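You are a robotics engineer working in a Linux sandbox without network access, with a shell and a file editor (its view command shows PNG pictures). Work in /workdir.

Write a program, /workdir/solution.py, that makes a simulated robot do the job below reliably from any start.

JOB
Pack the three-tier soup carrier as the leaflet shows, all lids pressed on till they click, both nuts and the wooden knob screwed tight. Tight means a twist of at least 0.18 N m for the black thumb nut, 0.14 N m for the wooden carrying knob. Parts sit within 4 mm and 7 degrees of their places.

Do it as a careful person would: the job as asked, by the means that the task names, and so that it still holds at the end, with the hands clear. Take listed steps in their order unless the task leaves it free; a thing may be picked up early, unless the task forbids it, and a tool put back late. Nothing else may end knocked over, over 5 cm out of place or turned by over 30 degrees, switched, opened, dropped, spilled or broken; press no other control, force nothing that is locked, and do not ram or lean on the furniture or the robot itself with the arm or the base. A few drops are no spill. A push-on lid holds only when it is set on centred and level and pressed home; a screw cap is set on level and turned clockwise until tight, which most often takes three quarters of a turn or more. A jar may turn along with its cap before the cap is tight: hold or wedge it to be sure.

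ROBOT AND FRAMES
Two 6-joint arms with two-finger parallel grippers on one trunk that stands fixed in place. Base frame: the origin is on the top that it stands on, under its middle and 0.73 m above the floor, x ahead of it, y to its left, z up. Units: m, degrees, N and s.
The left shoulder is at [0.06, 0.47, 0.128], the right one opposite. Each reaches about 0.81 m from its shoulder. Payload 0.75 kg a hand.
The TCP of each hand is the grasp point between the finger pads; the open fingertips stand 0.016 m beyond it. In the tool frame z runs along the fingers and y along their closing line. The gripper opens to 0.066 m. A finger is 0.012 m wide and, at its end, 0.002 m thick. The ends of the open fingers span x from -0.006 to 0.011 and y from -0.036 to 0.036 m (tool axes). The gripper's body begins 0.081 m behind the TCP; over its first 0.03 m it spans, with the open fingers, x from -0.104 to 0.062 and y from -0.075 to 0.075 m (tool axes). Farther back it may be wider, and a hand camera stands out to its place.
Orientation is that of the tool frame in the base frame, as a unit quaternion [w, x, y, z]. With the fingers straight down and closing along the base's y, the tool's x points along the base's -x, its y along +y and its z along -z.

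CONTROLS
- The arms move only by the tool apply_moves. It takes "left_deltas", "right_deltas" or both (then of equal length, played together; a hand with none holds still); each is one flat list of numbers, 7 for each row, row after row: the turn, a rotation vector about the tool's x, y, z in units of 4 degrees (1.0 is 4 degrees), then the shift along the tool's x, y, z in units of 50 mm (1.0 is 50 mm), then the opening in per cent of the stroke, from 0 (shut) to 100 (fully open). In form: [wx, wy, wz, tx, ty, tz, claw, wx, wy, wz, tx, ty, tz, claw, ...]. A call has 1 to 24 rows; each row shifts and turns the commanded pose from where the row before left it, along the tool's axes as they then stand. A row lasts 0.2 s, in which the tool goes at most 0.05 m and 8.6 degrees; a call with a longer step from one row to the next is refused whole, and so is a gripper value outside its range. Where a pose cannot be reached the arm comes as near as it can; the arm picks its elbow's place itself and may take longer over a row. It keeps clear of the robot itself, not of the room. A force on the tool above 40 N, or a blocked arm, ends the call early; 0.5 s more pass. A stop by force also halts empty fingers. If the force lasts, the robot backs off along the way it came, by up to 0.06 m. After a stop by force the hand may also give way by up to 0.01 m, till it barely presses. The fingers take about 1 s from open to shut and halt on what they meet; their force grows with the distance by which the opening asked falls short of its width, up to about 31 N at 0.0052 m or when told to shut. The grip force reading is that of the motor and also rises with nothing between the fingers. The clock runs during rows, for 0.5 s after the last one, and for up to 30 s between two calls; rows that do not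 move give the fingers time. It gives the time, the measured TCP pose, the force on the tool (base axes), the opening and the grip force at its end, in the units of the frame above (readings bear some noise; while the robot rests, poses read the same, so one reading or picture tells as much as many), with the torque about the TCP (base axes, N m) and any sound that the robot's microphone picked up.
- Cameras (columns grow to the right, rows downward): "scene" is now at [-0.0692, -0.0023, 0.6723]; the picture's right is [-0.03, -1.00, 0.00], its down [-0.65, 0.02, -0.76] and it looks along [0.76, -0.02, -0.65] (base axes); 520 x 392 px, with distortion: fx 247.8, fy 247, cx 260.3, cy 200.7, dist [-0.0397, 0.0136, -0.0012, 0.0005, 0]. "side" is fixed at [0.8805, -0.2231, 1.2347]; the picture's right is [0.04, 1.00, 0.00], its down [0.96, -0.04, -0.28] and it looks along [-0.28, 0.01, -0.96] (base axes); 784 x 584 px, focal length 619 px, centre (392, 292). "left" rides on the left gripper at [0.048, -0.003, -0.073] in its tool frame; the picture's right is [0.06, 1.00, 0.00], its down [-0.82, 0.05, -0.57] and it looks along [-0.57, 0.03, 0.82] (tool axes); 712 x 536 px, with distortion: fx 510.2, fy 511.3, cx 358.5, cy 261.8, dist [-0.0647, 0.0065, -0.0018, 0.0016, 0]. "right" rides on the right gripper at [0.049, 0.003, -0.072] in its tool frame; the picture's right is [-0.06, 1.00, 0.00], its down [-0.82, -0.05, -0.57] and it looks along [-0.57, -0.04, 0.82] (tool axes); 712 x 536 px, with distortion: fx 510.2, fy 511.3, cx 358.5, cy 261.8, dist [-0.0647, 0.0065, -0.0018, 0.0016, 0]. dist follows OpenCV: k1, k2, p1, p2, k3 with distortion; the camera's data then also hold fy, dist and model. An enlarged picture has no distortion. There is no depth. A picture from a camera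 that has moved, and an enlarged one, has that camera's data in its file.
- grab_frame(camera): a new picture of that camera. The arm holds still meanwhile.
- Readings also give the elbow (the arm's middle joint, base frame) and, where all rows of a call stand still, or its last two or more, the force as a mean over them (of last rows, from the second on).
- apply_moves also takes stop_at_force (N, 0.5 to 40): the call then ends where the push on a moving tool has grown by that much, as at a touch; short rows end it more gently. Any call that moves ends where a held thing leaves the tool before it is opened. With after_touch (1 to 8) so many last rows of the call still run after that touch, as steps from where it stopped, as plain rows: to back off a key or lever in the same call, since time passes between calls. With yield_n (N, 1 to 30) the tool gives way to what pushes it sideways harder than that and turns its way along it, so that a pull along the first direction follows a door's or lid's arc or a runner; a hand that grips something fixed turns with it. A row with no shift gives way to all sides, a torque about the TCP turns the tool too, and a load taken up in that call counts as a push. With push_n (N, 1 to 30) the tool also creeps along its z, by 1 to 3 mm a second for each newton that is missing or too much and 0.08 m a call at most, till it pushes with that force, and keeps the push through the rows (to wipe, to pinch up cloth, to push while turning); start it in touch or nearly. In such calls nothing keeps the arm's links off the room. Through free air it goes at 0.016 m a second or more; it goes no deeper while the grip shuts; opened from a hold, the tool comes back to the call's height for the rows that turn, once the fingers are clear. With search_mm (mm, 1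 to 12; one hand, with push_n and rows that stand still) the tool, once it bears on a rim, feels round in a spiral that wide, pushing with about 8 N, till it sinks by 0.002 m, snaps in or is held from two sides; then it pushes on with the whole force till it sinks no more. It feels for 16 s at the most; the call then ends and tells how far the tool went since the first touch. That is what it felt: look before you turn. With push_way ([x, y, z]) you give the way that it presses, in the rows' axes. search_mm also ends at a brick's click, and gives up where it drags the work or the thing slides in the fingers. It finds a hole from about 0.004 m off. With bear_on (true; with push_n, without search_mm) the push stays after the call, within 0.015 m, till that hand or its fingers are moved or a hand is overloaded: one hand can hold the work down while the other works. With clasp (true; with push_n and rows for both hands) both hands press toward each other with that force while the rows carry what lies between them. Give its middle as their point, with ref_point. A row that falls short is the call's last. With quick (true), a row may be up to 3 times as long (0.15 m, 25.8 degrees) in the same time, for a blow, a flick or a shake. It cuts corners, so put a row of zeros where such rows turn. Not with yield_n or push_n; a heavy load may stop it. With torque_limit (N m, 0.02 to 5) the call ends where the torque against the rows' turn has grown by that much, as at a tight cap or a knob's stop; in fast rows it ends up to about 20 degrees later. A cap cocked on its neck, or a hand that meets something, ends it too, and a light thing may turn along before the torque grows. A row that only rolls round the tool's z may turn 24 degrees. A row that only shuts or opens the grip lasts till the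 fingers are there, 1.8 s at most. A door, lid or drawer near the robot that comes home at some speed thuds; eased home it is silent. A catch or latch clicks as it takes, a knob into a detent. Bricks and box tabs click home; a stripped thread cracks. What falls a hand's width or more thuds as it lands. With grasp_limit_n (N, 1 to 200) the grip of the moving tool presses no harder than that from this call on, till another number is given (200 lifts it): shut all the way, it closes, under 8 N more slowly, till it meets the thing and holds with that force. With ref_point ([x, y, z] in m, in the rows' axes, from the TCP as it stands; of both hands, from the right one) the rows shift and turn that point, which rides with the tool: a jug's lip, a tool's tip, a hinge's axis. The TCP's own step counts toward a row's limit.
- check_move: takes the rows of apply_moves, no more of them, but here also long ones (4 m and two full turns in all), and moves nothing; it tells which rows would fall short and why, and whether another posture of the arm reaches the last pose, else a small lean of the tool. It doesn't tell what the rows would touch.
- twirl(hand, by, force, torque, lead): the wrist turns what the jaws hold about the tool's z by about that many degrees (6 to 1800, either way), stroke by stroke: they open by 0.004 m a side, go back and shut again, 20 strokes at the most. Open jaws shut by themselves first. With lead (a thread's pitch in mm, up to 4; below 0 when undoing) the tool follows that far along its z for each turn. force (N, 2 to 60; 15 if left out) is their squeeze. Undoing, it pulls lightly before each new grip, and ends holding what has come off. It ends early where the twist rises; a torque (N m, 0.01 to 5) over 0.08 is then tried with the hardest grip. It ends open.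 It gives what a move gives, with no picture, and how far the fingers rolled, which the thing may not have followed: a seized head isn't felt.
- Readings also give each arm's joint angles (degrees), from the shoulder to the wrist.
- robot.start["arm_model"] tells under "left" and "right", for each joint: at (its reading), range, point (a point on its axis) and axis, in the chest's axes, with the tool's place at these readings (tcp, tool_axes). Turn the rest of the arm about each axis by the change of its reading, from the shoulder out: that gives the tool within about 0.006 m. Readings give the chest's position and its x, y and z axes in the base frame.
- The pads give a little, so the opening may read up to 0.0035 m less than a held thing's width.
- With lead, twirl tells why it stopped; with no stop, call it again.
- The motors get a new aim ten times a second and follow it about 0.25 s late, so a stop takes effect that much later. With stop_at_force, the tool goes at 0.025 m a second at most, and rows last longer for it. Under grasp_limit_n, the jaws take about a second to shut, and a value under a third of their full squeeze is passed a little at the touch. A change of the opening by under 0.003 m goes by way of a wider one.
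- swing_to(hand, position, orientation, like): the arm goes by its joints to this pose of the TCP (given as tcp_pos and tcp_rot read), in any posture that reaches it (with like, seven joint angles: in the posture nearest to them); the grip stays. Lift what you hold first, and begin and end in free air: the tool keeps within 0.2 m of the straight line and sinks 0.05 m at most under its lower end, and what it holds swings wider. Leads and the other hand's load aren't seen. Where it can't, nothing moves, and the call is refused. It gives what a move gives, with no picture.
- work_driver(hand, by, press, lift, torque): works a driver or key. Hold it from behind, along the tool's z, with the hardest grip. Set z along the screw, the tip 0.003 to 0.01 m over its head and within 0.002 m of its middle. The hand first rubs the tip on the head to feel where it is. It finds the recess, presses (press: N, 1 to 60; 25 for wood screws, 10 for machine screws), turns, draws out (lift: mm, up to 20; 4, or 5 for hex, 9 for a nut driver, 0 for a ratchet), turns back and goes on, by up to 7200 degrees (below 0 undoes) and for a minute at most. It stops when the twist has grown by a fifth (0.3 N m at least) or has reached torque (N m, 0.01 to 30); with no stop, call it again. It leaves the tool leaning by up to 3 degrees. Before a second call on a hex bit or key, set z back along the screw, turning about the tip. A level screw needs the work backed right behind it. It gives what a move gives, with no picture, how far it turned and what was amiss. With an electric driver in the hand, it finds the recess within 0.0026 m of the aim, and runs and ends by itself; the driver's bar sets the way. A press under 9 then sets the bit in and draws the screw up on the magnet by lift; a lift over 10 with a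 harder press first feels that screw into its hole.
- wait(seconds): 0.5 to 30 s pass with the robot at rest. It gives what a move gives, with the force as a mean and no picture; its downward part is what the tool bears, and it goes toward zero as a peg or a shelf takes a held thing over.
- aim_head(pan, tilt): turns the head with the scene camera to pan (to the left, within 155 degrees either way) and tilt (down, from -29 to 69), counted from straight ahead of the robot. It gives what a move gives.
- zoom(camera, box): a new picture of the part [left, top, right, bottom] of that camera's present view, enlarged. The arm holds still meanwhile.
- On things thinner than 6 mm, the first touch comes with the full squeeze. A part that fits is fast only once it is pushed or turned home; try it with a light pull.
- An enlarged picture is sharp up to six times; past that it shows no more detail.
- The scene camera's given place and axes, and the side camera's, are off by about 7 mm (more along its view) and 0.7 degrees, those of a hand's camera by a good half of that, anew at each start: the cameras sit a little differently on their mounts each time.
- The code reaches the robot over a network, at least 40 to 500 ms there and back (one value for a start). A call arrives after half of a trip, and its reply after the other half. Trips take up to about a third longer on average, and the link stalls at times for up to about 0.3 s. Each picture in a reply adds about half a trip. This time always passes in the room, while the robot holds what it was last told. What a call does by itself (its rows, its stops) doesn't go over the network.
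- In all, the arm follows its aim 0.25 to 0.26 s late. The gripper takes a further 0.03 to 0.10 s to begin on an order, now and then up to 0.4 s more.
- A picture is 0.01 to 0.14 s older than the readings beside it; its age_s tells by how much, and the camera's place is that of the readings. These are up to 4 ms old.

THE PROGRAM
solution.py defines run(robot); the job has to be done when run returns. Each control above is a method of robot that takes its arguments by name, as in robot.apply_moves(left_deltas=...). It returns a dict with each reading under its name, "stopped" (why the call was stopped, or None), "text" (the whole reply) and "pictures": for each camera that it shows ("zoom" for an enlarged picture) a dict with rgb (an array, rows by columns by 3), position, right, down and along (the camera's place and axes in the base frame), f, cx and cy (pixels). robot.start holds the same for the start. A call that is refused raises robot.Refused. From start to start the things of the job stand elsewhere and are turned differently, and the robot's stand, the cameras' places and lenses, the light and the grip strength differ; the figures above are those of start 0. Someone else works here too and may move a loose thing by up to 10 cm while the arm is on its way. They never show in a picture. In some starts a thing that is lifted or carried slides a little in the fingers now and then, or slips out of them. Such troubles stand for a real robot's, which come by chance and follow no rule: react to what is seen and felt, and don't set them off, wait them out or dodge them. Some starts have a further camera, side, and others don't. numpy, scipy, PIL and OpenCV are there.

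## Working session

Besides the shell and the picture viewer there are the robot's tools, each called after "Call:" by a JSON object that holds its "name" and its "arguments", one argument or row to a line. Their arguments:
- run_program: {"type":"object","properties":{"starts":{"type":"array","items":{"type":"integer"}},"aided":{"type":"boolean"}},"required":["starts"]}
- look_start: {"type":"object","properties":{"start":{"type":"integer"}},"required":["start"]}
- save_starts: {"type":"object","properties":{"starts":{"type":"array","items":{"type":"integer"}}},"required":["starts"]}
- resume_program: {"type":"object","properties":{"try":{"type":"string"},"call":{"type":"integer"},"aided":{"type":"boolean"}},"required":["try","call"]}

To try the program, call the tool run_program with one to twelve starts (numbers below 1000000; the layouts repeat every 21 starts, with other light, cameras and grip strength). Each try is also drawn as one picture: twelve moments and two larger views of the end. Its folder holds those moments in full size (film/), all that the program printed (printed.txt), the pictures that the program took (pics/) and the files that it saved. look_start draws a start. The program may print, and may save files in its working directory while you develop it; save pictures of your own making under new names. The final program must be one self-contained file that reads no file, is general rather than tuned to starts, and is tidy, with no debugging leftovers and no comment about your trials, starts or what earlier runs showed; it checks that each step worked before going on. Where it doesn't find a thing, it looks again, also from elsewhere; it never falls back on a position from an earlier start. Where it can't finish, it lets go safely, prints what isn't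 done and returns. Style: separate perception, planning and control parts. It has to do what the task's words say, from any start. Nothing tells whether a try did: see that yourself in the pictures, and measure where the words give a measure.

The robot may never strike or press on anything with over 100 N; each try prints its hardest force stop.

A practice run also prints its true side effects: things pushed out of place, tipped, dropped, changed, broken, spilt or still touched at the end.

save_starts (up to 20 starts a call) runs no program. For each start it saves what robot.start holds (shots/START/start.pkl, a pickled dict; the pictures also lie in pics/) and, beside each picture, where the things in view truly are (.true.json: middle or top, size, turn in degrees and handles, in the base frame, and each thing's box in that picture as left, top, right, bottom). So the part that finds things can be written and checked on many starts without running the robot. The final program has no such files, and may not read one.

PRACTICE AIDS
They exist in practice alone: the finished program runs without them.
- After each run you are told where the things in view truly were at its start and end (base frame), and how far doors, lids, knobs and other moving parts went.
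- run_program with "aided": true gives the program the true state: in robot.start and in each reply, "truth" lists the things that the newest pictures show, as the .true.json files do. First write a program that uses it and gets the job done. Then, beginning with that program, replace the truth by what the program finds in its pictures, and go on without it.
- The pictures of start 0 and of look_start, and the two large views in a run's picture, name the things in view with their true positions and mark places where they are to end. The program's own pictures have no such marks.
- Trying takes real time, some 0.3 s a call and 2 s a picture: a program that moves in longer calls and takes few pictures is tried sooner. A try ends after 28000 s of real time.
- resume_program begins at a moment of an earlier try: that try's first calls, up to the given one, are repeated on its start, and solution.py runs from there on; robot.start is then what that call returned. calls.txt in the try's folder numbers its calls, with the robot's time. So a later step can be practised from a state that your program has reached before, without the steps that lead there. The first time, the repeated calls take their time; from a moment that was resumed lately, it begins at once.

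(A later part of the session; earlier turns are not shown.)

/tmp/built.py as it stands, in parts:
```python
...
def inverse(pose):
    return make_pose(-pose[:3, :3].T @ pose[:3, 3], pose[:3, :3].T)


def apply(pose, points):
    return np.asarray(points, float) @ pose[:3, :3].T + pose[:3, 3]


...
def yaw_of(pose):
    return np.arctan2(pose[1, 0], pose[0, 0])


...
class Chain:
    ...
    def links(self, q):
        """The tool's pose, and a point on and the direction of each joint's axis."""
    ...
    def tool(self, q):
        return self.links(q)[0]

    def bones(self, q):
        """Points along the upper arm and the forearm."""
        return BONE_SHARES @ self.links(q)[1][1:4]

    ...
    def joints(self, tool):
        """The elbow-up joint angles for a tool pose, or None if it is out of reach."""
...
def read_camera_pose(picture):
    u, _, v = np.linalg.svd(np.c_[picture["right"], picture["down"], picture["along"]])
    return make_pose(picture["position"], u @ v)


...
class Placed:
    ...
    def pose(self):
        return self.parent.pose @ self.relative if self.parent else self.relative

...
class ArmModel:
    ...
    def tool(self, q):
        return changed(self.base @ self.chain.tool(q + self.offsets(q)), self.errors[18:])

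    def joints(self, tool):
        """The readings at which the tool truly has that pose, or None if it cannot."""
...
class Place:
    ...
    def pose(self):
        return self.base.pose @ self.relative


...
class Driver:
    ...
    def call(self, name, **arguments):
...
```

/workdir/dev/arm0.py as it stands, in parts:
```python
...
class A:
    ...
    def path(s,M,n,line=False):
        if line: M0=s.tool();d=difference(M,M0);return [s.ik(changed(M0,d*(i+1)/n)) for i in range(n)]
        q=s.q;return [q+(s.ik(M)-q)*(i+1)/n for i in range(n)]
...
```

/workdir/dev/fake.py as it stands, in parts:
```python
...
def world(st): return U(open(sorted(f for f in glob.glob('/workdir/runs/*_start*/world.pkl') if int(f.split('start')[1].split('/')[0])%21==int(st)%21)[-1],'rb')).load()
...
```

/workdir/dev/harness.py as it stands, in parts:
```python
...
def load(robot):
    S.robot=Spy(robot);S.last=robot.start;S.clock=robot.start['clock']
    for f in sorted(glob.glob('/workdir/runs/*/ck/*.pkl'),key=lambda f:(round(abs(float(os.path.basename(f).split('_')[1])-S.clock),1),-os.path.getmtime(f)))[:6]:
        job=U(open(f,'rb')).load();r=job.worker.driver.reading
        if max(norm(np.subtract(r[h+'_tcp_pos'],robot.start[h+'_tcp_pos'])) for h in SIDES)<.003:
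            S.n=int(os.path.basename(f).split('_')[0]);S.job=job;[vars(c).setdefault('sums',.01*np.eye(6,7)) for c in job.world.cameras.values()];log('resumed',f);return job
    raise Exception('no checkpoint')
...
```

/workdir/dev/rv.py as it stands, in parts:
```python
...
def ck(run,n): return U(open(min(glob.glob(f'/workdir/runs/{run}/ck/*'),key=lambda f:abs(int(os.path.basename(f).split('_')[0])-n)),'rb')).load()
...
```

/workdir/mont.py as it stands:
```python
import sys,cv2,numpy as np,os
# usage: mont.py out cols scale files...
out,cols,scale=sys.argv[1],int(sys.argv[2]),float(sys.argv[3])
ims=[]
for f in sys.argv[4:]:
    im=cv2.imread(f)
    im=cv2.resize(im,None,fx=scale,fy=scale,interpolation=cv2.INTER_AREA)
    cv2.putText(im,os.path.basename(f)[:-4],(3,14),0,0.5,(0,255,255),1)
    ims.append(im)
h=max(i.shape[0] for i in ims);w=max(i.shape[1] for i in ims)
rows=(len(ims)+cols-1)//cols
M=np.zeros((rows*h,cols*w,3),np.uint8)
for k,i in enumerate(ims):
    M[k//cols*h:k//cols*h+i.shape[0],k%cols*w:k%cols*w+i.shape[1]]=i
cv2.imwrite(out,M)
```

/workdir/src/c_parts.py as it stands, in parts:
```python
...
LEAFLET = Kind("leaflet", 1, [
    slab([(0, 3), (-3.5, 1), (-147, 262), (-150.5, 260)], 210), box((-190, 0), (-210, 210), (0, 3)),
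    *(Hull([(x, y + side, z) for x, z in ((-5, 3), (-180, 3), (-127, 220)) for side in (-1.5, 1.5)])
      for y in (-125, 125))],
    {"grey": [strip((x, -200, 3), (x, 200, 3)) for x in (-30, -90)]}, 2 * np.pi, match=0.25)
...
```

```bash
cd /workdir; for s in 23 27 28 29 30 31 32 38 41 42 54 56; do echo "== $s"; grep -E "UNABLE|stopped|FIND|thud|crack|REFUSED" runs/036_start$s/log.txt | grep -v "torque" | sed -E "s/ [0-9]+s / /; s/; the commanded.*//; s/TEXT [a-z_]+ //" | cut -c1-150 | head -9; done; ls runs/036_start28; cat runs/036_start28/printed.txt | head
```

```text
== 23
190 ['stopped (right hand): the held thing left the tool
431 UNABLE the pot lid is not where it was ['f', 'take', 'reach_for', 'check_standing']
435 FIND pot lid [530.8 -15.4 0.0]
1103 UNABLE the spoon is not where it was ['insert', 'leave', 'inspect', 'check_standing']
1109 FIND spoon [425.3 18.2 0.0]
1161 UNABLE the spoon is nowhere to be seen ['recover', 'f', 'find_again', 'seek']
1203 UNABLE the spoon is nowhere to be seen ['fill', 'bring', 'choose_part', 'seek']
1246 UNABLE the spoon is nowhere to be seen ['fill', 'bring', 'choose_part', 'seek']
1291 UNABLE the spoon is nowhere to be seen ['fill', 'bring', 'choose_part', 'seek']
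== 27
275 ['stopped (right hand): the held thing left the tool
388 UNABLE the fingers missed the green tin ['fill', 'bring', 'f', 'take']
392 UNABLE the green tin is not where it was ['f', 'take', 'inspect', 'check_standing']
395 FIND green tin [553.9 -442.5 0.0]
1186 UNABLE the place is out of reach ['f', 'pass_gate', 'hover', 'posture_for']
1196 UNABLE the spoon is not in the hand as it should be ['free_hands', 'put_down', 'insert', 'check_held']
1203 UNABLE the spoon is not in the hand as it should be ['free_hands', 'put_down', 'insert', 'check_held']
1210 UNABLE the spoon is not in the hand as it should be ['free_hands', 'put_down', 'insert', 'check_held']
1217 UNABLE the spoon is not in the hand as it should be ['free_hands', 'put_down', 'insert', 'check_held']
== 28
== 29
65 ['stopped in row 11 (left hand): the held thing left the tool
65 UNABLE stopped in row 11 (left hand): the held thing left the tool
67 FIND pot [352.9 82.2 0.0]
80 ['stopped in row 10 (left hand): the held thing left the tool
80 UNABLE stopped in row 10 (left hand): the held thing left the tool
82 FIND pot [345.4 140.9 0.0]
351 ['heard: thud', 'stopped in row 15 (right hand): the held thing left the tool
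351 UNABLE stopped in row 15 (right hand): the held thing left the tool
353 FIND roll [591.0 -46.6 0.0]
== 30
202 ['stopped (right hand): the held thing left the tool
207 ['stopped (right hand): the held thing left the tool
564 UNABLE the frame is not where it was ['insert', 'leave', 'inspect', 'check_standing']
== 31
56 UNABLE the roll is not where it was ['f', 'take', 'inspect', 'check_standing']
59 FIND roll [382.6 -28.3 0.0]
292 ['stopped (right hand): the held thing left the tool
300 ['stopped in row 2 (right hand): the held thing left the tool
300 UNABLE stopped in row 2 (right hand): the held thing left the tool
1263 ['the left upper arm leant on something, up to 41 N', 'hardest press of base, trunk or arm so far: 44 N', 'stopped in row 5 (left hand): the forc
1263 UNABLE stopped in row 5 (left hand): the force on the tool passed its limit at 40 N (the readings are from after the stop)
1337 ['the left upper arm leant on something, up to 40 N', 'hardest press of base, trunk or arm so far: 44 N', 'stopped in row 7 (left hand): the arm 
1337 UNABLE stopped in row 7 (left hand): the arm was blocked (upper arm on something outside)
== 32
57 UNABLE the roll is not where it was ['f', 'take', 'inspect', 'check_standing']
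61 FIND roll [375.3 7.3 0.0]
330 ['stopped in row 2 (right hand): the held thing left the tool
330 UNABLE stopped in row 2 (right hand): the held thing left the tool
== 38
178 ['stopped (left hand): the held thing left the tool
374 UNABLE the fingers missed the green tin ['fill', 'bring', 'f', 'take']
378 UNABLE the green tin is not where it was ['f', 'take', 'inspect', 'check_standing']
381 FIND green tin [587.9 -330.0 0.0]
503 ['stopped in row 1 (left hand): the held thing left the tool
503 UNABLE stopped in row 1 (left hand): the held thing left the tool
505 FIND pot [608.5 86.2 0.0]
1275 UNABLE it does not come right ['run', 'f', 'complete', 'persist']
== 41
== 42
673 ['stopped in row 11 (left hand): the held thing left the tool
673 UNABLE stopped in row 11 (left hand): the held thing left the tool
675 FIND red tin [452.1 238.1 0.0]
== 54
318 ['stopped (right hand): the held thing left the tool
592 UNABLE the phial is not where it was ['f', 'take', 'inspect', 'check_standing']
595 FIND phial [528.8 -343.1 0.0]
1216 UNABLE no hand can take the spoon ['f', 'fill', 'bring', 'plan_move']
== 56
156 REFUSED apply_moves row 1 steps farther than a row can; nothing moved
156 UNABLE the robot refused: row 1 steps farther than a row can; nothing moved ['follow', 'play_through', 'play', 'call']
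157 REFUSED apply_moves row 1 steps farther than a row can; nothing moved
158 REFUSED apply_moves row 1 steps farther than a row can; nothing moved
159 REFUSED apply_moves row 1 steps farther than a row can; nothing moved
160 REFUSED apply_moves row 1 steps farther than a row can; nothing moved
161 REFUSED apply_moves row 1 steps farther than a row can; nothing moved
162 REFUSED apply_moves row 1 steps farther than a row can; nothing moved
163 REFUSED apply_moves row 1 steps farther than a row can; nothing moved
calls.txt
ck
film
film.png
log.txt
ov
pics
printed.txt
solution.py
src
world.pkl
finished
```

```bash
cd /workdir; W=170 ./lr 036 56 135 157; sed -n '150,157p' runs/036_start56/calls.txt | cut -c1-260; echo; grep -E "MOVE|SEAT|FASTEN|gate|heard" runs/036_start38/log.txt | awk '$1>640' | sed -E "s/ [0-9]+s +/ /" | cut -c1-150 | head -50
```

```text
135 sink 1.4 [0.5 0.2 -0.5] F [0.3 -0.1 1.7]
136 see right blue tin ok q0.56 v0.18 s0.8 [-0.3 -0.4 -0.1 -0.1 0.0 -0.0] +0
137 see scene blue tin ok q0.60 v0.92 s1.7 [1.8 0.6 -1.7 0.3 0.0 -0.0] +2
138 see left blue tin ok q0.52 v0.88 s4.4 [0.5 -1.8 -0.5 -0.5 -0.3 -0.3] +1
138 gate True [1.5 0.5 -3.1 0.1 -0.7 -0.0]
141 settle 2 [0.2 -1.6 1.0] -> [0.5 -0.1 -0.9]
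141 letgo [0.5 -0.1 -0.9] tilt 0
146 see right blue tin faint q0.50 v0.75 s1.6 [-1.4 -1.8 -0.8 -0.0 0.4 0.0] +2
147 see scene blue tin ok q0.64 v0.89 s1.7 [0.5 -0.2 -0.1 -0.2 -0.2 0.0] +2
148 see left blue tin faint q0.49 v0.86 s2.0 [0.4 -0.5 -1.0 0.0 -0.2 0.0] +2
148 SEAT blue tin False [-0.1 0.3 -0.8 -0.1 0.1 0.0]
148 SEAT blue tin True [-0.1 0.3 -0.8 -0.1 0.1 0.0]
149 MOVE roll left pitch 54 at [-5.3 0.0 23.6] cost 3.3/12.4 [191.3 -207.5 0.0] tilt 0 -> [530.0 358.2 9.0] rest
153 TEXT apply_moves ["left hand out of reach, approached as far as the arm can: row 5 (row 5: the arm would meet the robot's body; short by 0.016 m and 1.0 degrees)"]
154 see left roll BAD q0.00 v0.00 s0.0 [0.0 0.0 0.0 0.0 0.0 0.0] +0
155 see right roll ok q0.71 v1.00 s0.8 [0.7 -0.8 2.0 0.1 0.2 -0.0] +1
156 REFUSED apply_moves row 1 steps farther than a row can; nothing moved
156 UNABLE the robot refused: row 1 steps farther than a row can; nothing moved ['follow', 'play_through', 'play', 'call']
156 MOVE roll left pitch 54 at [-5.3 0.0 31.6] cost 3.0/12.9 [191.2 -207.0 0.0] tilt 0 -> [530.0 358.2 9.0] rest
157 REFUSED apply_moves row 1 steps farther than a row can; nothing moved
150 306.1 s apply_moves
151 312.0 s apply_moves
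152 315.8 s apply_moves
153 317.5 s apply_moves
154 317.6 s grab_frame
155 317.7 s zoom
156 323.4 s grab_frame
157 323.5 s zoom

652 gate True [-0.6 -0.1 -3.6 0.1 0.2 0.0]
661 SEAT pot lid False [-0.2 0.1 1.3 -0.5 0.3 0.0]
663 FASTEN pot lid left pitch 20 at [-2.9 0.0 36.8] cost 0.4 [382.1 111.2 76.5]
664 TEXT swing_to ['heard: snap']
670 SEAT pot lid False [-0.3 0.6 0.1 -0.3 0.5 0.0]
670 SEAT pot lid True [-0.3 0.6 0.1 -0.3 0.5 0.0]
671 MOVE phial left pitch 0 at [2.0 0.0 41.5] cost 0.8/4.2 [516.1 326.8 9.0] tilt 0 -> [381.3 63.2 57.6] SEAT
699 gate True [-0.7 1.6 -3.8 1.5 0.7 -0.0]
707 SEAT phial False [0.6 0.2 0.6 1.9 0.3 -0.0]
707 SEAT phial True [0.6 0.2 0.6 1.9 0.3 -0.0]
708 MOVE phial left pitch 20 at [-0.9 0.0 47.7] cost 0.3/5.8 [670.9 319.7 0.0] tilt 0 -> [336.7 127.3 57.5] SEAT
729 gate True [-0.4 -0.1 -3.6 0.6 0.7 0.0]
738 SEAT phial False [0.2 -1.2 1.0 -0.2 0.6 -0.0]
738 SEAT phial True [0.2 -1.2 1.0 -0.2 0.6 -0.0]
739 MOVE red tin left pitch 15 at [-0.1 58.7 50.9] cost 0.7/3.0 [290.4 410.7 6.6] tilt 7 -> [359.0 95.4 99.6] SEAT
767 gate True [1.2 0.3 -6.3 1.0 0.3 -0.5]
775 gate True [0.2 -0.6 -5.3 0.7 0.5 -0.3]
790 gate True [0.1 -0.1 -4.1 0.0 -0.1 -0.2]
797 SEAT red tin False [-0.1 -0.4 -0.1 0.1 0.1 -0.3]
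797 SEAT red tin True [-0.1 -0.4 -0.1 0.1 0.1 -0.3]
798 MOVE steel lid left pitch 10 at [0.6 0.0 26.9] cost 0.1/2.2 [601.4 483.1 9.4] tilt 0 -> [359.0 95.0 147.5] SEAT
825 gate True [0.2 -0.0 -2.9 0.2 0.2 -0.0]
827 TEXT swing_to ['heard: snap']
832 SEAT steel lid False [-0.2 -0.3 1.0 0.1 0.1 -0.0]
832 SEAT steel lid True [-0.2 -0.3 1.0 0.1 0.1 -0.0]
833 MOVE yoke left pitch 38 at [18.7 0.0 15.9] cost 8.0/10.9 [408.6 218.6 18.1] tilt 2 -> [357.6 95.0 171.1] SEAT
887 gate True [0.4 0.3 -4.1 0.6 0.4 0.1]
897 SEAT yoke False [0.4 0.6 2.9 1.0 2.8 0.1]
897 MOVE yoke left pitch 0 at [20.0 0.0 13.5] cost 0.4/2.8 [358.0 95.5 174.0] tilt 3 -> [357.6 94.9 171.1] SEAT
920 gate True [-0.5 -0.1 -5.2 0.8 0.2 -0.2]
929 SEAT yoke False [0.3 -0.6 2.9 1.2 2.9 -0.1]
929 MOVE yoke right pitch 38 at [-25.3 0.0 15.9] cost 0.2/2.8 [357.8 94.3 174.0] tilt 3 -> [357.5 94.9 171.1] SEAT
958 gate True [0.6 0.4 -3.7 0.3 0.2 -0.1]
967 SEAT yoke False [0.5 2.7 3.5 -0.2 1.7 0.6]
967 MOVE yoke left pitch 0 at [-20.0 0.0 13.5] cost 0.4/2.7 [358.0 97.7 174.6] tilt 2 -> [357.5 94.9 171.1] SEAT
992 gate True [-0.3 -0.2 -4.8 0.3 0.3 -0.1]
1001 SEAT yoke False [0.6 -0.4 2.9 1.1 2.9 -0.0]
1001 MOVE yoke right pitch 38 at [25.3 -0.0 15.9] cost 0.2/2.8 [358.1 94.5 174.0] tilt 3 -> [357.5 94.9 171.1] SEAT
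1031 gate True [0.7 0.6 -3.5 -0.1 -0.1 -0.1]
1040 SEAT yoke False [-0.3 2.6 3.7 -0.1 1.7 1.0]
1040 MOVE yoke left pitch 10 at [21.4 0.0 14.9] cost 0.4/2.8 [357.1 97.5 174.8] tilt 2 -> [357.5 94.9 171.1] SEAT
1065 gate True [-0.4 -0.1 -3.1 0.2 0.1 0.0]
1074 SEAT yoke False [-0.4 -0.3 2.8 1.2 3.0 -0.2]
1074 MOVE yoke left pitch 10 at [-21.4 0.0 14.9] cost 0.4/2.8 [357.1 94.6 173.8] tilt 3 -> [357.5 94.9 171.1] SEAT
1098 gate True [0.5 -0.3 -3.8 0.4 -0.3 0.1]
1107 SEAT yoke False [-0.7 0.0 2.9 1.0 2.8 -0.1]
1107 MOVE yoke left pitch 10 at [22.6 0.0 14.9] cost 0.4/2.9 [356.7 94.9 174.0] tilt 3 -> [357.4 94.9 171.1] SEAT
1130 gate True [0.2 0.1 -4.9 0.6 0.5 0.1]
1140 SEAT yoke False [0.4 -0.7 2.9 0.9 2.7 -0.2]
1140 MOVE yoke left pitch 10 at [-22.6 0.0 14.9] cost 0.4/2.9 [357.9 94.2 174.0] tilt 3 -> [357.4 94.9 171.1] SEAT
```

```bash
cd /workdir; W=130 ./lr 036 38 820 897; python mont.py /tmp/m.png 2 0.9 runs/036_start38/ov/83[12].jpg runs/036_start38/ov/89[67].jpg
```

```text
820 settle 1 [0.2 0.2 3.1] -> [0.1 0.2 0.1]
821 sink 6.6 [0.3 -0.3 -5.9] F [-6.4 7.4 -0.8]
822 sink 0.7 [0.1 -0.2 -0.1] F [-6.2 8.1 -1.1]
823 see left steel lid ok q0.58 v0.44 s0.5 [-0.0 -0.0 -0.1 0.3 -0.1 0.0] +0
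824 see scene steel lid ok q0.73 v0.65 s1.7 [2.0 0.4 -2.1 -0.3 0.1 -0.5] +4
825 see right steel lid ok q0.64 v0.71 s2.3 [0.1 0.9 -0.4 -0.4 0.1 -0.7] +5
825 gate True [0.2 -0.0 -2.9 0.2 0.2 -0.0]
825 letgo [0.2 -0.0 -0.7] tilt 0
827 TEXT swing_to ['heard: snap']
830 see left steel lid ok q0.70 v0.74 s1.3 [0.3 0.5 -1.4 0.3 0.3 0.0] +2
831 see scene steel lid ok q0.68 v0.98 s1.4 [1.3 -0.0 -1.1 -0.2 -0.1 -0.2] +4
832 see right steel lid ok q0.65 v0.78 s1.8 [0.0 1.4 -0.3 -0.0 -0.3 0.4] +5
832 SEAT steel lid False [-0.2 -0.3 1.0 0.1 0.1 -0.0]
832 SEAT steel lid True [-0.2 -0.3 1.0 0.1 0.1 -0.0]
833 MOVE yoke left pitch 38 at [18.7 0.0 15.9] cost 8.0/10.9 [408.6 218.6 18.1] tilt 2 -> [357.6 95.0 171.1] SEAT
835 see left yoke ok q0.75 v0.83 s1.5 [-0.1 0.0 0.5 0.1 0.3 0.1] +5
852 settle 14 [5.0 -2.9 13.0] -> [2.7 -1.3 10.6]
867 settle 14 [8.0 -6.2 29.9] -> [-1.2 -1.3 -0.4]
868 fingers [23.2]
870 see left yoke ok q0.58 v0.51 s0.4 [-0.1 0.1 0.1 -1.0 0.7 0.3] +0
871 see scene yoke ok q0.67 v0.58 s1.1 [-1.5 -0.1 0.6 0.0 -0.1 0.1] +5
872 see right yoke ok q0.57 v0.33 s3.7 [0.3 -0.6 1.1 0.1 -0.5 0.1] +6 red tin q0.35 v0.38 s5 steel lid q0.30 v0.77 s5
874 see left yoke ok q0.72 v0.53 s1.9 [-0.2 -0.5 0.6 0.1 -0.1 -0.2] +0
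875 see scene yoke ok q0.65 v0.53 s1.1 [-0.7 -0.3 -0.1 0.2 0.1 -0.1] +2
876 see right yoke ok q0.57 v0.36 s1.6 [0.5 1.0 -0.2 0.2 0.0 0.1] +3 red tin q0.34 v0.37 s4 steel lid q0.33 v0.78 s5
878 see left yoke ok q0.71 v0.53 s1.9 [-0.0 -0.0 0.1 -0.2 -0.1 -0.0] +0
879 see scene yoke ok q0.68 v0.54 s0.9 [-0.3 -0.1 -0.0 0.1 0.1 -0.1] +2 red tin q0.36 v0.31 s2
880 see right yoke ok q0.58 v0.38 s1.5 [0.4 0.9 -0.1 0.2 0.0 0.1] +3 red tin q0.37 v0.37 s5 steel lid q0.33 v0.78 s6
883 settle 3 [-0.1 -0.6 3.3] -> [-0.5 -0.2 -0.3]
884 sink 6.4 [0.9 -0.2 -6.6] F [-5.4 3.7 -1.8]
885 see left yoke ok q0.75 v0.53 s1.3 [-0.1 -0.1 0.0 -0.2 -0.2 -0.1] +0
886 see scene yoke ok q0.66 v0.53 s0.8 [0.0 -0.0 -0.7 0.1 0.1 -0.0] +2 red tin q0.45 v0.35 s3
887 see right yoke faint q0.50 v0.60 s2.1 [0.6 0.2 -0.2 0.2 0.2 0.1] +3 red tin q0.38 v0.37 s4 steel lid q0.33 v0.77 s5
887 gate True [0.4 0.3 -4.1 0.6 0.4 0.1]
889 settle 2 [0.4 0.3 11.9] -> [0.1 0.2 2.8]
889 letgo [0.1 0.2 2.8] tilt 0
895 see left yoke ok q0.57 v0.90 s3.1 [0.4 0.1 2.6 1.2 3.0 -0.1] +0 steel lid q0.46 v0.48 s5 frame q0.28 v1.00 s1
896 see scene yoke ok q0.70 v0.85 s2.6 [-2.4 0.1 3.2 0.3 0.1 0.3] +3 red tin q0.44 v0.41 s3
897 see right yoke ok q0.58 v0.97 s2.3 [0.1 0.5 0.4 -0.4 -0.3 0.0] +3 red tin q0.37 v0.37 s4 steel lid q0.39 v0.65 s5
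897 SEAT yoke False [0.4 0.6 2.9 1.0 2.8 0.1]
897 MOVE yoke left pitch 0 at [20.0 0.0 13.5] cost 0.4/2.8 [358.0 95.5 174.0] tilt 3 -> [357.6 94.9 171.1] SEAT
```

View /tmp/m.png

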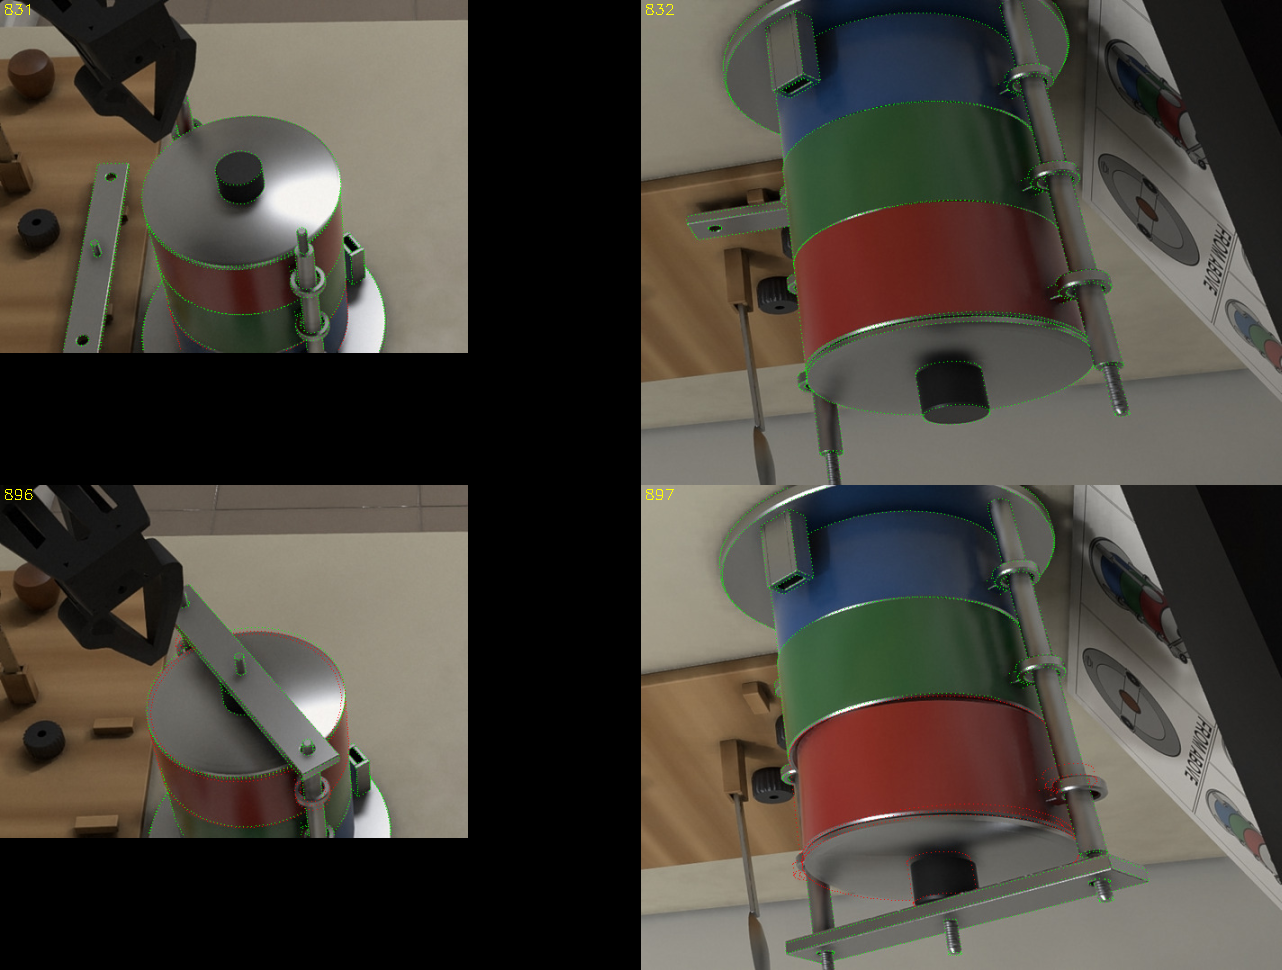

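```bash
cd /workdir; grep -h STATION runs/036_start*/log.txt | cut -d' ' -f3-; grep -E "MOVE|SEAT|FASTEN|gate|TEXT|UNABLE" runs/036_start31/log.txt | awk '$1>1230 && $1<1420' | sed -E "s/ [0-9]+s +/ /" | cut -c1-170 | head -40; grep -h "out of reach\|leant\|meet the" runs/036_start*/log.txt | cut -c1-200
```

```text
STATION [379.3 -40.3] 140 max trouble 2.9
STATION [373.3 -37.3] -34 max trouble 2.8
STATION [409.2 -85.1] 152 max trouble 5.7
STATION [403.2 -22.4] 120 max trouble 5.7
STATION [421.1 -37.3] 90 max trouble 5.7
STATION [406.2 -19.4] -35 max trouble 4.7
STATION [418.1 -16.4] 144 max trouble 5.0
STATION [358.3 94.0] 35 max trouble 2.8
STATION [406.2 -46.3] -47 max trouble 3.6
STATION [391.2 -91.0] 119 max trouble 2.8
STATION [424.1 -100.0] 120 max trouble 3.6
STATION [370.3 82.1] 60 max trouble 2.3
1234 TEXT apply_moves ['stopped in row 4 (left hand): the torque grew by the amount asked; the commanded pose is now the measured one']
1244 SEAT nut True [0.3 -0.5 0.7 -0.1 -0.4 0.0]
1245 MOVE spoon left pitch 30 at [2.3 -0.0 148.0] cost 0.2/3.9 [545.1 179.0 9.0] tilt 1 -> [364.3 -82.1 11.9] SEAT
1259 TEXT apply_moves ['the left upper arm leant on something, up to 15 N']
1263 TEXT apply_moves ['the left upper arm leant on something, up to 41 N', 'hardest press of base, trunk or arm so far: 44 N', 'stopped in row 5 (left hand): the force o
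1263 UNABLE stopped in row 5 (left hand): the force on the tool passed its limit at 40 N (the readings are from after the stop); the commanded pose is now the measured on
1264 TEXT apply_moves ['the left upper arm leant on something, up to 23 N', 'hardest press of base, trunk or arm so far: 44 N']
1265 TEXT swing_to ['the left upper arm leant on something, up to 23 N', 'hardest press of base, trunk or arm so far: 44 N']
1266 TEXT apply_moves ['the left upper arm leant on something, up to 18 N', 'hardest press of base, trunk or arm so far: 44 N']
1267 TEXT apply_moves ['hardest press of base, trunk or arm so far: 44 N']
1268 TEXT apply_moves ['hardest press of base, trunk or arm so far: 44 N']
1269 TEXT apply_moves ['hardest press of base, trunk or arm so far: 44 N']
1273 TEXT apply_moves ['hardest press of base, trunk or arm so far: 44 N']
1274 TEXT apply_moves ['hardest press of base, trunk or arm so far: 44 N']
1278 TEXT swing_to ['hardest press of base, trunk or arm so far: 44 N']
1279 TEXT swing_to ['hardest press of base, trunk or arm so far: 44 N']
1280 TEXT swing_to ['hardest press of base, trunk or arm so far: 44 N']
1281 TEXT swing_to ['hardest press of base, trunk or arm so far: 44 N']
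1282 TEXT swing_to ['hardest press of base, trunk or arm so far: 44 N']
1285 gate True [0.4 0.4 -1.3 2.3 -0.8 -1.9]
1286 TEXT swing_to ['hardest press of base, trunk or arm so far: 44 N']
1287 TEXT apply_moves ['hardest press of base, trunk or arm so far: 44 N']
1288 TEXT swing_to ['hardest press of base, trunk or arm so far: 44 N']
1289 TEXT apply_moves ['hardest press of base, trunk or arm so far: 44 N']
1290 TEXT apply_moves ['hardest press of base, trunk or arm so far: 44 N']
1294 TEXT apply_moves ['hardest press of base, trunk or arm so far: 44 N']
1294 MOVE spoon left pitch 30 at [-2.3 0.0 148.0] cost 0.2/3.9 [546.5 180.0 9.0] tilt 3 -> [364.3 -82.1 11.9] SEAT
1295 TEXT apply_moves ['hardest press of base, trunk or arm so far: 44 N']
1297 TEXT apply_moves ['hardest press of base, trunk or arm so far: 44 N']
1298 TEXT apply_moves ['hardest press of base, trunk or arm so far: 44 N']
1299 TEXT apply_moves ['hardest press of base, trunk or arm so far: 44 N']
1300 TEXT swing_to ['hardest press of base, trunk or arm so far: 44 N']
1301 TEXT apply_moves ['hardest press of base, trunk or arm so far: 44 N']
1302 TEXT apply_moves ['hardest press of base, trunk or arm so far: 44 N']
1306 TEXT apply_moves ['hardest press of base, trunk or arm so far: 44 N']
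1307 TEXT apply_moves ['hardest press of base, trunk or arm so far: 44 N']
1311 TEXT apply_moves ['hardest press of base, trunk or arm so far: 44 N']
1312 TEXT apply_moves ['hardest press of base, trunk or arm so far: 44 N']
1316 TEXT swing_to ['hardest press of base, trunk or arm so far: 44 N']
1317 TEXT swing_to ['hardest press of base, trunk or arm so far: 44 N']
1164 1917s TEXT swing_to ['the left upper arm leant on something, up to 28 N']
1165 1918s TEXT swing_to ['the left upper arm leant on something, up to 30 N']
1166 1918s TEXT swing_to ['the left upper arm leant on something, up to 29 N']
1167 1919s TEXT swing_to ['the left upper arm leant on something, up to 30 N']
1168 1920s TEXT swing_to ['the left upper arm leant on something, up to 30 N']
1169 1921s TEXT swing_to ['the left upper arm leant on something, up to 31 N', 'hardest press of base, trunk or arm so far: 31 N']
1170 1922s TEXT swing_to ['the left upper arm leant on something, up to 33 N', 'hardest press of base, trunk or arm so far: 33 N']
1171 1923s TEXT swing_to ['the left upper arm leant on something, up to 34 N', 'hardest press of base, trunk or arm so far: 34 N']
1172 1924s TEXT swing_to ['the left upper arm leant on something, up to 34 N', 'hardest press of base, trunk or arm so far: 34 N']
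1173 1925s TEXT swing_to ['the left upper arm leant on something, up to 36 N', 'hardest press of base, trunk or arm so far: 36 N']
1174 1926s TEXT swing_to ['the left upper arm leant on something, up to 36 N', 'hardest press of base, trunk or arm so far: 36 N']
1175 1927s TEXT swing_to ['the left upper arm leant on something, up to 35 N', 'hardest press of base, trunk or arm so far: 36 N']
1176 1928s TEXT swing_to ['the left upper arm leant on something, up to 37 N', 'hardest press of base, trunk or arm so far: 37 N']
1177 1929s TEXT swing_to ['the left upper arm leant on something, up to 38 N', 'hardest press of base, trunk or arm so far: 38 N']
1178 1930s TEXT swing_to ['the left upper arm leant on something, up to 38 N', 'hardest press of base, trunk or arm so far: 38 N']
1179 1931s TEXT swing_to ['the left upper arm leant on something, up to 38 N', 'hardest press of base, trunk or arm so far: 38 N']
1183 1933s TEXT swing_to ['the left upper arm leant on something, up to 39 N', 'hardest press of base, trunk or arm so far: 39 N']
1186 1933s UNABLE the place is out of reach ['f', 'pass_gate', 'hover', 'posture_for']
1187 1936s TEXT apply_moves ['the left upper arm leant on something, up to 39 N', 'hardest press of base, trunk or arm so far: 39 N']
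1188 1939s TEXT apply_moves ['the left upper arm leant on something, up to 39 N', 'hardest press of base, trunk or arm so far: 39 N']
1189 1942s TEXT apply_moves ['the left upper arm leant on something, up to 13 N', 'hardest press of base, trunk or arm so far: 39 N']
65 184s TEXT apply_moves ['the right forearm leant on something, up to 10 N']
272 539s TEXT apply_moves ['the right forearm leant on something, up to 6 N']
1259 1948s TEXT apply_moves ['the left upper arm leant on something, up to 15 N']
1263 1951s TEXT apply_moves ['the left upper arm leant on something, up to 41 N', 'hardest press of base, trunk or arm so far: 44 N', 'stopped in row 5 (left hand): the force on the tool passed its li
1264 1952s TEXT apply_moves ['the left upper arm leant on something, up to 23 N', 'hardest press of base, trunk or arm so far: 44 N']
1265 1953s TEXT swing_to ['the left upper arm leant on something, up to 23 N', 'hardest press of base, trunk or arm so far: 44 N']
1266 1958s TEXT apply_moves ['the left upper arm leant on something, up to 18 N', 'hardest press of base, trunk or arm so far: 44 N']
1323 2040s TEXT swing_to ['the left upper arm leant on something, up to 7 N', 'hardest press of base, trunk or arm so far: 44 N']
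1327 2042s TEXT swing_to ['the left upper arm leant on something, up to 9 N', 'hardest press of base, trunk or arm so far: 44 N']
1328 2044s TEXT swing_to ['the left upper arm leant on something, up to 10 N', 'hardest press of base, trunk or arm so far: 44 N']
1329 2044s TEXT swing_to ['the left upper arm leant on something, up to 10 N', 'hardest press of base, trunk or arm so far: 44 N']
1330 2045s TEXT swing_to ['the left upper arm leant on something, up to 10 N', 'hardest press of base, trunk or arm so far: 44 N']
1335 2050s TEXT apply_moves ['the left upper arm leant on something, up to 28 N', 'hardest press of base, trunk or arm so far: 44 N']
1336 2051s TEXT swing_to ['the left upper arm leant on something, up to 36 N', 'hardest press of base, trunk or arm so far: 44 N']
1337 2054s TEXT apply_moves ['the left upper arm leant on something, up to 40 N', 'hardest press of base, trunk or arm so far: 44 N', 'stopped in row 7 (left hand): the arm was blocked (upper arm on s
1338 2055s TEXT swing_to ['the left upper arm leant on something, up to 23 N', 'hardest press of base, trunk or arm so far: 44 N']
1339 2060s TEXT apply_moves ['the left upper arm leant on something, up to 23 N', 'hardest press of base, trunk or arm so far: 44 N']
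168 349s TEXT apply_moves ["right hand out of reach, approached as far as the arm can: row 20 (row 20: the arm would meet the robot's body; short by 0.005 m and 1.0 degrees)"]
153 318s TEXT apply_moves ["left hand out of reach, approached as far as the arm can: row 5 (row 5: the arm would meet the robot's body; short by 0.016 m and 1.0 degrees)"]
```

```bash
cd /workdir; cat src/b_kinematics.py; cat dev/rv.py
```

```text
from a_geometry import *

# -----------------------------------------------------------------------------
# The arms and the hands
# -----------------------------------------------------------------------------

UPPER_ARM = np.array([0.05955, 0.0, 0.3])
FOREARM = 0.3
WRIST_TO_TCP = 0.19974
TOOL_AXES = rot_y(np.pi / 2)
JOINT_LOW = np.array([-120, -23, 21, -150, 8, -172]) * DEG
JOINT_HIGH = np.array([120, 68, 168, 150, 121, 172]) * DEG
SHOULDER, WRIST_ROLL = np.eye(6)[[1, 5]]
LINK_RADIUS = 0.04
BONE_SHARES = np.vstack([np.linspace([1, 0, 0], [0, 1, 0], 7, endpoint=False), np.linspace([0, 1, 0], [0, 0, 1], 9)])
CAMERA_IN_TOOL = np.array([0.048, 0.0, -0.073])
CAMERA_PITCH = 35 * DEG
FULL_OPENING = 0.0659
TIP = np.array([0.004, 0.0, 0.0155])

# Sections through a finger: its z, its span in x, and its span in y from the tip's inner face.
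FINGER_SECTIONS = ((15.5, (-1.2, 9.2), (0, 1.8)), (-33, (-19, 18.5), (4.5, 23.5)),
                   (-42, (-24, 28), (5.5, 26)), (-55, (-29, 29), (7, 27)), (-81, (-22, 22), (7, 27)))


def finger_shape(sign):
    corners = [[(x, sign * y, z) for x in xs for y in ys] for z, xs, ys in FINGER_SECTIONS]
    return Shape(Hull(np.vstack(corners[:2])), Hull(np.vstack(corners[1:])))


def slab(outline, half_width):
    return Hull([(x, y, z) for x, z in outline for y in (-half_width, half_width)])


FINGERS = {sign: finger_shape(sign) for sign in (1, -1)}
PALM = Shape(
    Hull([(x * sx, y * sy, z) for x, y, z in ((22, 75, -81), (22, 75, -112), (24, 25, -81), (33, 25, -122))
          for sx in (1, -1) for sy in (1, -1)]),
    slab([(40, -79), (53, -70), (62, -83), (49, -92)], 12),
    slab([(-101.5, -95.7), (-63.5, -113.5), (-73, -134), (-111, -116.5)], 22),
    slab([(-25, -112), (-66, -120), (-73, -140), (-25, -150)], 16),
    box((-32, 32), (-30, 30), (-175, -120)))


def hand_solids(tool, opening):
    """The shapes of a hand, each with its pose."""
    return [(shape, tool @ make_pose([0, sign * opening / 2, 0])) for sign, shape in FINGERS.items()] + [(PALM, tool)]


class Chain:
    """The nominal kinematics of one arm, with the same joint signs on both sides."""

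    def __init__(self, shoulder):
        self.shoulder = np.array(shoulder, float)

    def links(self, q):
        """The tool's pose, and a point on and the direction of each joint's axis."""
        waist = rot_z(q[0])
        upper = waist @ rot_y(q[1])
        fore = upper @ rot_y(q[2] - np.pi / 2)
        rolled = fore @ rot_x(q[3])
        hand = rolled @ rot_y(q[4])
        elbow = self.shoulder + upper @ UPPER_ARM
        wrist = elbow + fore[:, 0] * FOREARM
        tool = make_pose(wrist + hand[:, 0] * WRIST_TO_TCP, hand @ rot_x(q[5]) @ TOOL_AXES)
        points = np.array([self.shoulder, self.shoulder, elbow, wrist, wrist, wrist])
        axes = np.array([UP, waist[:, 1], waist[:, 1], fore[:, 0], rolled[:, 1], hand[:, 0]])
        return tool, points, axes

    def tool(self, q):
        return self.links(q)[0]

    def bones(self, q):
        """Points along the upper arm and the forearm."""
        return BONE_SHARES @ self.links(q)[1][1:4]

    def jacobian(self, q):
        tool, points, axes = self.links(q)
        return np.vstack([np.cross(axes, tool[:3, 3] - points).T, axes.T])

    def weight_torques(self, q, load=None):
        """The torque of gravity on each joint; load is (mass, place in the tool frame)."""
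        tool, points, axes = self.links(q)
        masses = [(0.8, 0.3 * points[1] + 0.7 * points[2], 2), (0.85, 0.4 * points[2] + 0.6 * points[3], 3),
                  (0.95, apply(tool, [0, 0, -0.13]), 6)]
        if load is not None:
            masses.append((load[0], apply(tool, load[1]), 6))
        torques = np.zeros(6)
        for mass, place, count in masses:
            arms = place - points[:count]
            torques[:count] += 9.81 * mass * (arms[:, 0] * axes[:count, 1] - arms[:, 1] * axes[:count, 0])
        return torques

    def joints(self, tool):
        """The elbow-up joint angles for a tool pose, or None if it is out of reach."""
        hand = tool[:3, :3] @ TOOL_AXES.T
        wrist = tool[:3, 3] - hand[:, 0] * WRIST_TO_TCP - self.shoulder
        span, upper = norm(wrist), norm(UPPER_ARM)
        if not 0.05 < span < upper + FOREARM:
            return None
        crook = np.arctan2(UPPER_ARM[0], UPPER_ARM[2])
        waist = np.arctan2(wrist[1], wrist[0])
        lift = np.arccos((upper ** 2 + span ** 2 - FOREARM ** 2) / (2 * upper * span))
        shoulder = np.arctan2(norm(wrist[:2]), wrist[2]) - lift - crook
        elbow = np.arccos((span ** 2 - upper ** 2 - FOREARM ** 2) / (2 * upper * FOREARM)) + crook
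        rest = (rot_z(waist) @ rot_y(shoulder + elbow - np.pi / 2)).T @ hand
        return np.array([waist, shoulder, elbow, np.arctan2(rest[1, 0], -rest[2, 0]),
                         np.arccos(np.clip(rest[0, 0], -1, 1)), np.arctan2(rest[0, 1], rest[0, 2])])
"""rebuild views of a run from ov/ numbers"""
import sys;sys.path.insert(0,'/workdir/dev')
from harness import *
import json
from scipy.optimize import minimize
def ck(run,n): return U(open(min(glob.glob(f'/workdir/runs/{run}/ck/*'),key=lambda f:abs(int(os.path.basename(f).split('_')[0])-n)),'rb')).load()
_c={}
def view(run,job,n,cam):
    W=job.world;ov=cv2.resize(cv2.imread(f'/workdir/runs/{run}/ov/{n}.jpg'),(64,48),interpolation=cv2.INTER_AREA).astype(float)
    if run not in _c: _c[run]={f:cv2.resize(cv2.imread(f),(64,48),interpolation=cv2.INTER_AREA).astype(float) for f in sorted(glob.glob(f'/workdir/runs/{run}/pics/*.png'))}
    e={f:np.abs(i-ov)[12:36,16:48].mean() for f,i in _c[run].items()};f=max(f for f in e if e[f]<min(e.values())+.15)
    p=json.load(open(f[:-3]+'json'));p['rgb']=cv2.imread(f)[...,::-1];c=W.cameras[cam];a=c.parent
    if a: W.filter.move(a,a.chain.joints(read_camera_pose(p)@inverse(c.read_mount)),FULL_OPENING)
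    v=View(p,c,{});W.enter(v);return v
def edge_score(v,shape,pose,things=(),grain=.25*MM):
    k=Kind.__new__(Kind);k.surface=NUT.surface*shape.radius/NUT.shape.radius*1.1
    p=v.__dict__.setdefault('pp',None) or patch_around(v,k,pose,4*MM,grain);v.pp=p
    pts,px,nr,_=p.outline(shape,pose,list(things),2);o,w=p.peaks(px,nr,3)
    return np.sqrt((w*np.exp(-.5*(o/.8)**2)).max(1)).mean()
```

```bash
cd /workdir; cat > dev/post.py <<'EOF'
"""postures from the hand cameras' json near a call: post.py run side call..."""
from rv import *
def pics(run):
    calls=[l.split() for l in open(f'/workdir/runs/{run}/calls.txt') if l[0].isdigit()]
    ns=[int(c[0]) for c in calls if c[3] in('grab_frame','zoom')]
    return ns,sorted(glob.glob(f'/workdir/runs/{run}/pics/*.json'),key=lambda f:int(os.path.basename(f).split('_')[0]))
def posture(run,side,n,J=None):
    J=J or ck(run,n);ns,fs=pics(run);fs=fs[len(fs)-len(ns):]
    m,f=min(((m,f) for m,f in zip(ns,fs) if f.endswith(side+'.json')),key=lambda p:abs(p[0]-n))
    c=J.world.cameras[side];a=c.parent;q=a.chain.joints(read_camera_pose(json.load(open(f)))@inverse(c.read_mount));return m,q,a,J
if __name__=='__main__':
  run,side=sys.argv[1:3]
  for n in map(int,sys.argv[3:]):
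    m,q,a,J=posture(run,side,n);L=J.world.of(LEAFLET)[0]
    print(m,q/DEG,'elbow',a.chain.links(q)[1][2]/MM,'wrist',a.chain.links(q)[1][3]/MM,'tcp',a.chain.tool(q)[:3,3]/MM,'leaflet',L.pose[:3,3]/MM,'%.0f'%(yaw_of(L.pose)/DEG),'gap',cKDTree(apply(L.pose,LEAFLET.skin)).query(a.chain.bones(q))[0].min()/MM)
EOF
ls runs/036_start27/pics | wc -l; ls runs/036_start27/pics | tail -3; grep -c "grab_frame\|zoom" runs/036_start27/calls.txt; grep -n "LEAFLET" src/c_parts.py; grep -l "forearm leant" runs/036*/log.txt; grep -l "right hand out" runs/036*/log.txt; ./py dev/post.py 036_start27 left 1161 1180; ./py dev/post.py 036_start31 left 1260 1324 1331; ./py dev/post.py 036_start56 left 154; grep MOVE runs/036_start27/log.txt | tail -1;  ls runs/036_start27/film
```

```text
890
991_right.png
999_right.json
999_right.png
441
107:LEAFLET = Kind("leaflet", 1, [
runs/036_start31/log.txt
runs/036_start54/log.txt
1161 [-70.2  41.1  39.6  21.2  68.6 -39.7] elbow [142.1 242.4 314.8] wrist [242.3 -36.2 363.1] tcp [ 339.5 -107.3  203.8] leaflet [269.5  52.5  -0.1] 4 gap 41.13817632371238
1180 [-73.0  48.3  25.8  26.4  76.9 -40.5] elbow [137.0 218.2 283.1] wrist [221.1 -57.8 365.4] tcp [ 330.4 -119.9  210.2] leaflet [269.5  52.5  -0.1] 4 gap 14.649304963883342
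1260 [-65.2  45.2  27.1   9.8  81.1 -23.8] elbow [166.8 238.8 297.4] wrist [286.5 -20.6 389.0] tcp [354.2 -87.1 213.3] leaflet [304.6  16.9  -0.1] 7 gap 57.8161233972716
1324 [-64.0  45.2  30.8   7.9  78.5 -26.9] elbow [171.6 241.0 297.3] wrist [299.0 -20.7 369.9] tcp [360.6 -85.8 191.4] leaflet [304.6  16.9  -0.1] 7 gap 61.85245771299462
1324 [-64.0  45.2  30.8   7.9  78.5 -26.9] elbow [171.6 241.0 297.3] wrist [299.0 -20.7 369.9] tcp [360.6 -85.8 191.4] leaflet [304.6  16.9  -0.1] 7 gap 61.85245771299462
154 [-100.0   48.1   24.4   46.4   75.8  -68.7] elbow [ 14.2 211.0 284.3] wrist [-35.7 -70.7 374.5] tcp [  87.3 -180.9  262.1] leaflet [273.5  81.7   0.0] -0 gap 98.79201770305639
1141 1874s MOVE spoon left pitch 38 at [-3.3 0.0 147.9] cost 0.2/4.6 [488.0 246.3 9.3] tilt 1 -> [337.1 -97.4 12.2] SEAT
00_0s.png
01_64s.png
02_126s.png
03_209s.png
04_332s.png
05_469s.png
06_718s.png
07_990s.png
08_1218s.png
09_1425s.png
10_1763s.png
11_1962s.png
```

```bash
cd /workdir; sed -n 105,112p src/c_parts.py; W=150 ./lr 036 31 60 68; W=150 ./lr 036 31 268 274; ./py dev/post.py 036_start31 right 64 68 272 276;  W=150 ./lr 036 54 165 170; ls runs/036_start31/pics | awk -F_ '$1>=1322 && $1<=1333' | grep png; python mont.py /tmp/m.png 2 0.8 runs/036_start27/film/11_1962s.png runs/036_start31/pics/132[56]*.png runs/036_start56/film/11*
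```

```text
BOARD = Kind("board", 2, [box((-165, 165), (-165, 165), (0, 9))],
             {"wood": [strip((-150, y, 9), (150, y, 9)) for y in (-150, -75, 0, 75, 150)]}, np.pi, match=0.25)
LEAFLET = Kind("leaflet", 1, [
    slab([(0, 3), (-3.5, 1), (-147, 262), (-150.5, 260)], 210), box((-190, 0), (-210, 210), (0, 3)),
    *(Hull([(x, y + side, z) for x, z in ((-5, 3), (-180, 3), (-127, 220)) for side in (-1.5, 1.5)])
      for y in (-125, 125))],
    {"grey": [strip((x, -200, 3), (x, 200, 3)) for x in (-30, -90)]}, 2 * np.pi, match=0.25)
RESTS = Kind("yoke rests", 1, [box((x - 6, x + 6), (-15.5, 15.5), (-8, 0)) for x in (46, -46)], {})
62 FOUND roll [390.3 38.1 -0.0] tilt 0
62 MOVE roll right pitch 15 at [-0.1 0.0 24.4] cost 0.5/9.0 [390.3 38.1 -0.0] tilt 0 -> [427.3 -313.4 9.0] rest
64 see right roll ok q0.78 v1.00 s0.4 [0.2 -0.8 0.7 0.0 0.0 0.0] +3
65 TEXT apply_moves ['the right forearm leant on something, up to 10 N']
68 settle 2 [1.7 -1.8 -2.4] -> [1.6 -0.6 0.4]
268 fingers [34.0]
270 see right roll ok q0.72 v0.87 s0.5 [-0.1 0.1 0.0 0.8 -0.6 0.5] +0
272 TEXT apply_moves ['the right forearm leant on something, up to 6 N']
273 see right roll ok q0.80 v0.85 s0.5 [-0.1 0.3 0.1 0.6 0.5 0.1] +3 blue tin q0.54 v0.48 s6
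274 see left roll ok q0.69 v0.72 s1.2 [0.4 -3.2 -1.2 1.8 0.2 0.0] +3
64 [ 43.0  19.1  66.8  13.2  82.8 -48.5] elbow [ 173.2 -364.5  392.0] wrist [ 392.2 -160.6  413.4] tcp [ 389.8 -101.3  222.7] leaflet [304.7  17.0  -0.1] 7 gap 173.3056126457068
69 [ 53.4  48.2  50.1  11.6  68.5 -40.2] elbow [ 217.3 -258.6  283.7] wrist [394.5 -20.5 240.3] tcp [391.8  38.8  49.6] leaflet [304.7  17.0  -0.1] 7 gap 58.4693595914725
273 [ 54.2  52.4  26.5 -12.0 107.5 -64.8] elbow [ 220.4 -247.7  264.1] wrist [392.5  -8.9 321.9] tcp [411.1 -50.8 127.5] leaflet [304.7  17.0  -0.1] 7 gap 49.96831413879179
276 [ 54.8  52.8  38.8 -13.3  97.0 -61.1] elbow [ 218.4 -245.2  262.2] wrist [391.1  -0.0 254.2] tcp [411.3 -50.5  62.0] leaflet [304.7  17.0  -0.1] 7 gap 46.386035993859615
165 see scene blue tin ok q0.71 v0.88 s4.5 [-0.7 0.4 1.4 0.4 0.7 0.1] +2
166 see left blue tin ok q0.55 v0.84 s2.2 [0.3 -2.8 -1.5 0.1 0.1 0.1] +2
166 SEAT blue tin False [0.1 0.6 -0.7 -0.2 -0.0 0.1]
166 SEAT blue tin True [0.1 0.6 -0.7 -0.2 -0.0 0.1]
167 MOVE roll right pitch -15 at [4.0 0.0 22.3] cost 0.3/3.9 [210.5 -302.0 -0.0] tilt 0 -> [390.5 -92.6 22.4] SEAT
168 TEXT apply_moves ["right hand out of reach, approached as far as the arm can: row 20 (row 20: the arm would meet the robot's body; short by 0.005 
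169 see right roll ok q0.60 v1.00 s1.4 [-0.7 0.8 0.7 0.0 0.1 -0.0] +0
1328_left.png
1329_zoom.png
1330_zoom.png
1333_left.png[ WARN:0@0.013] global loadsave.cpp:275 findDecoder imread_('runs/036_start31/pics/132[56]*.png'): can't open/read file: check file path/integrity
Traceback (most recent call last):
  File "/workdir/mont.py", line 7, in <module>
    im=cv2.resize(im,None,fx=scale,fy=scale,interpolation=cv2.INTER_AREA)
cv2.error: OpenCV(4.12.0) /io/opencv/modules/imgproc/src/resize.cpp:4208: error: (-215:Assertion failed) !ssize.empty() in function 'resize'
```

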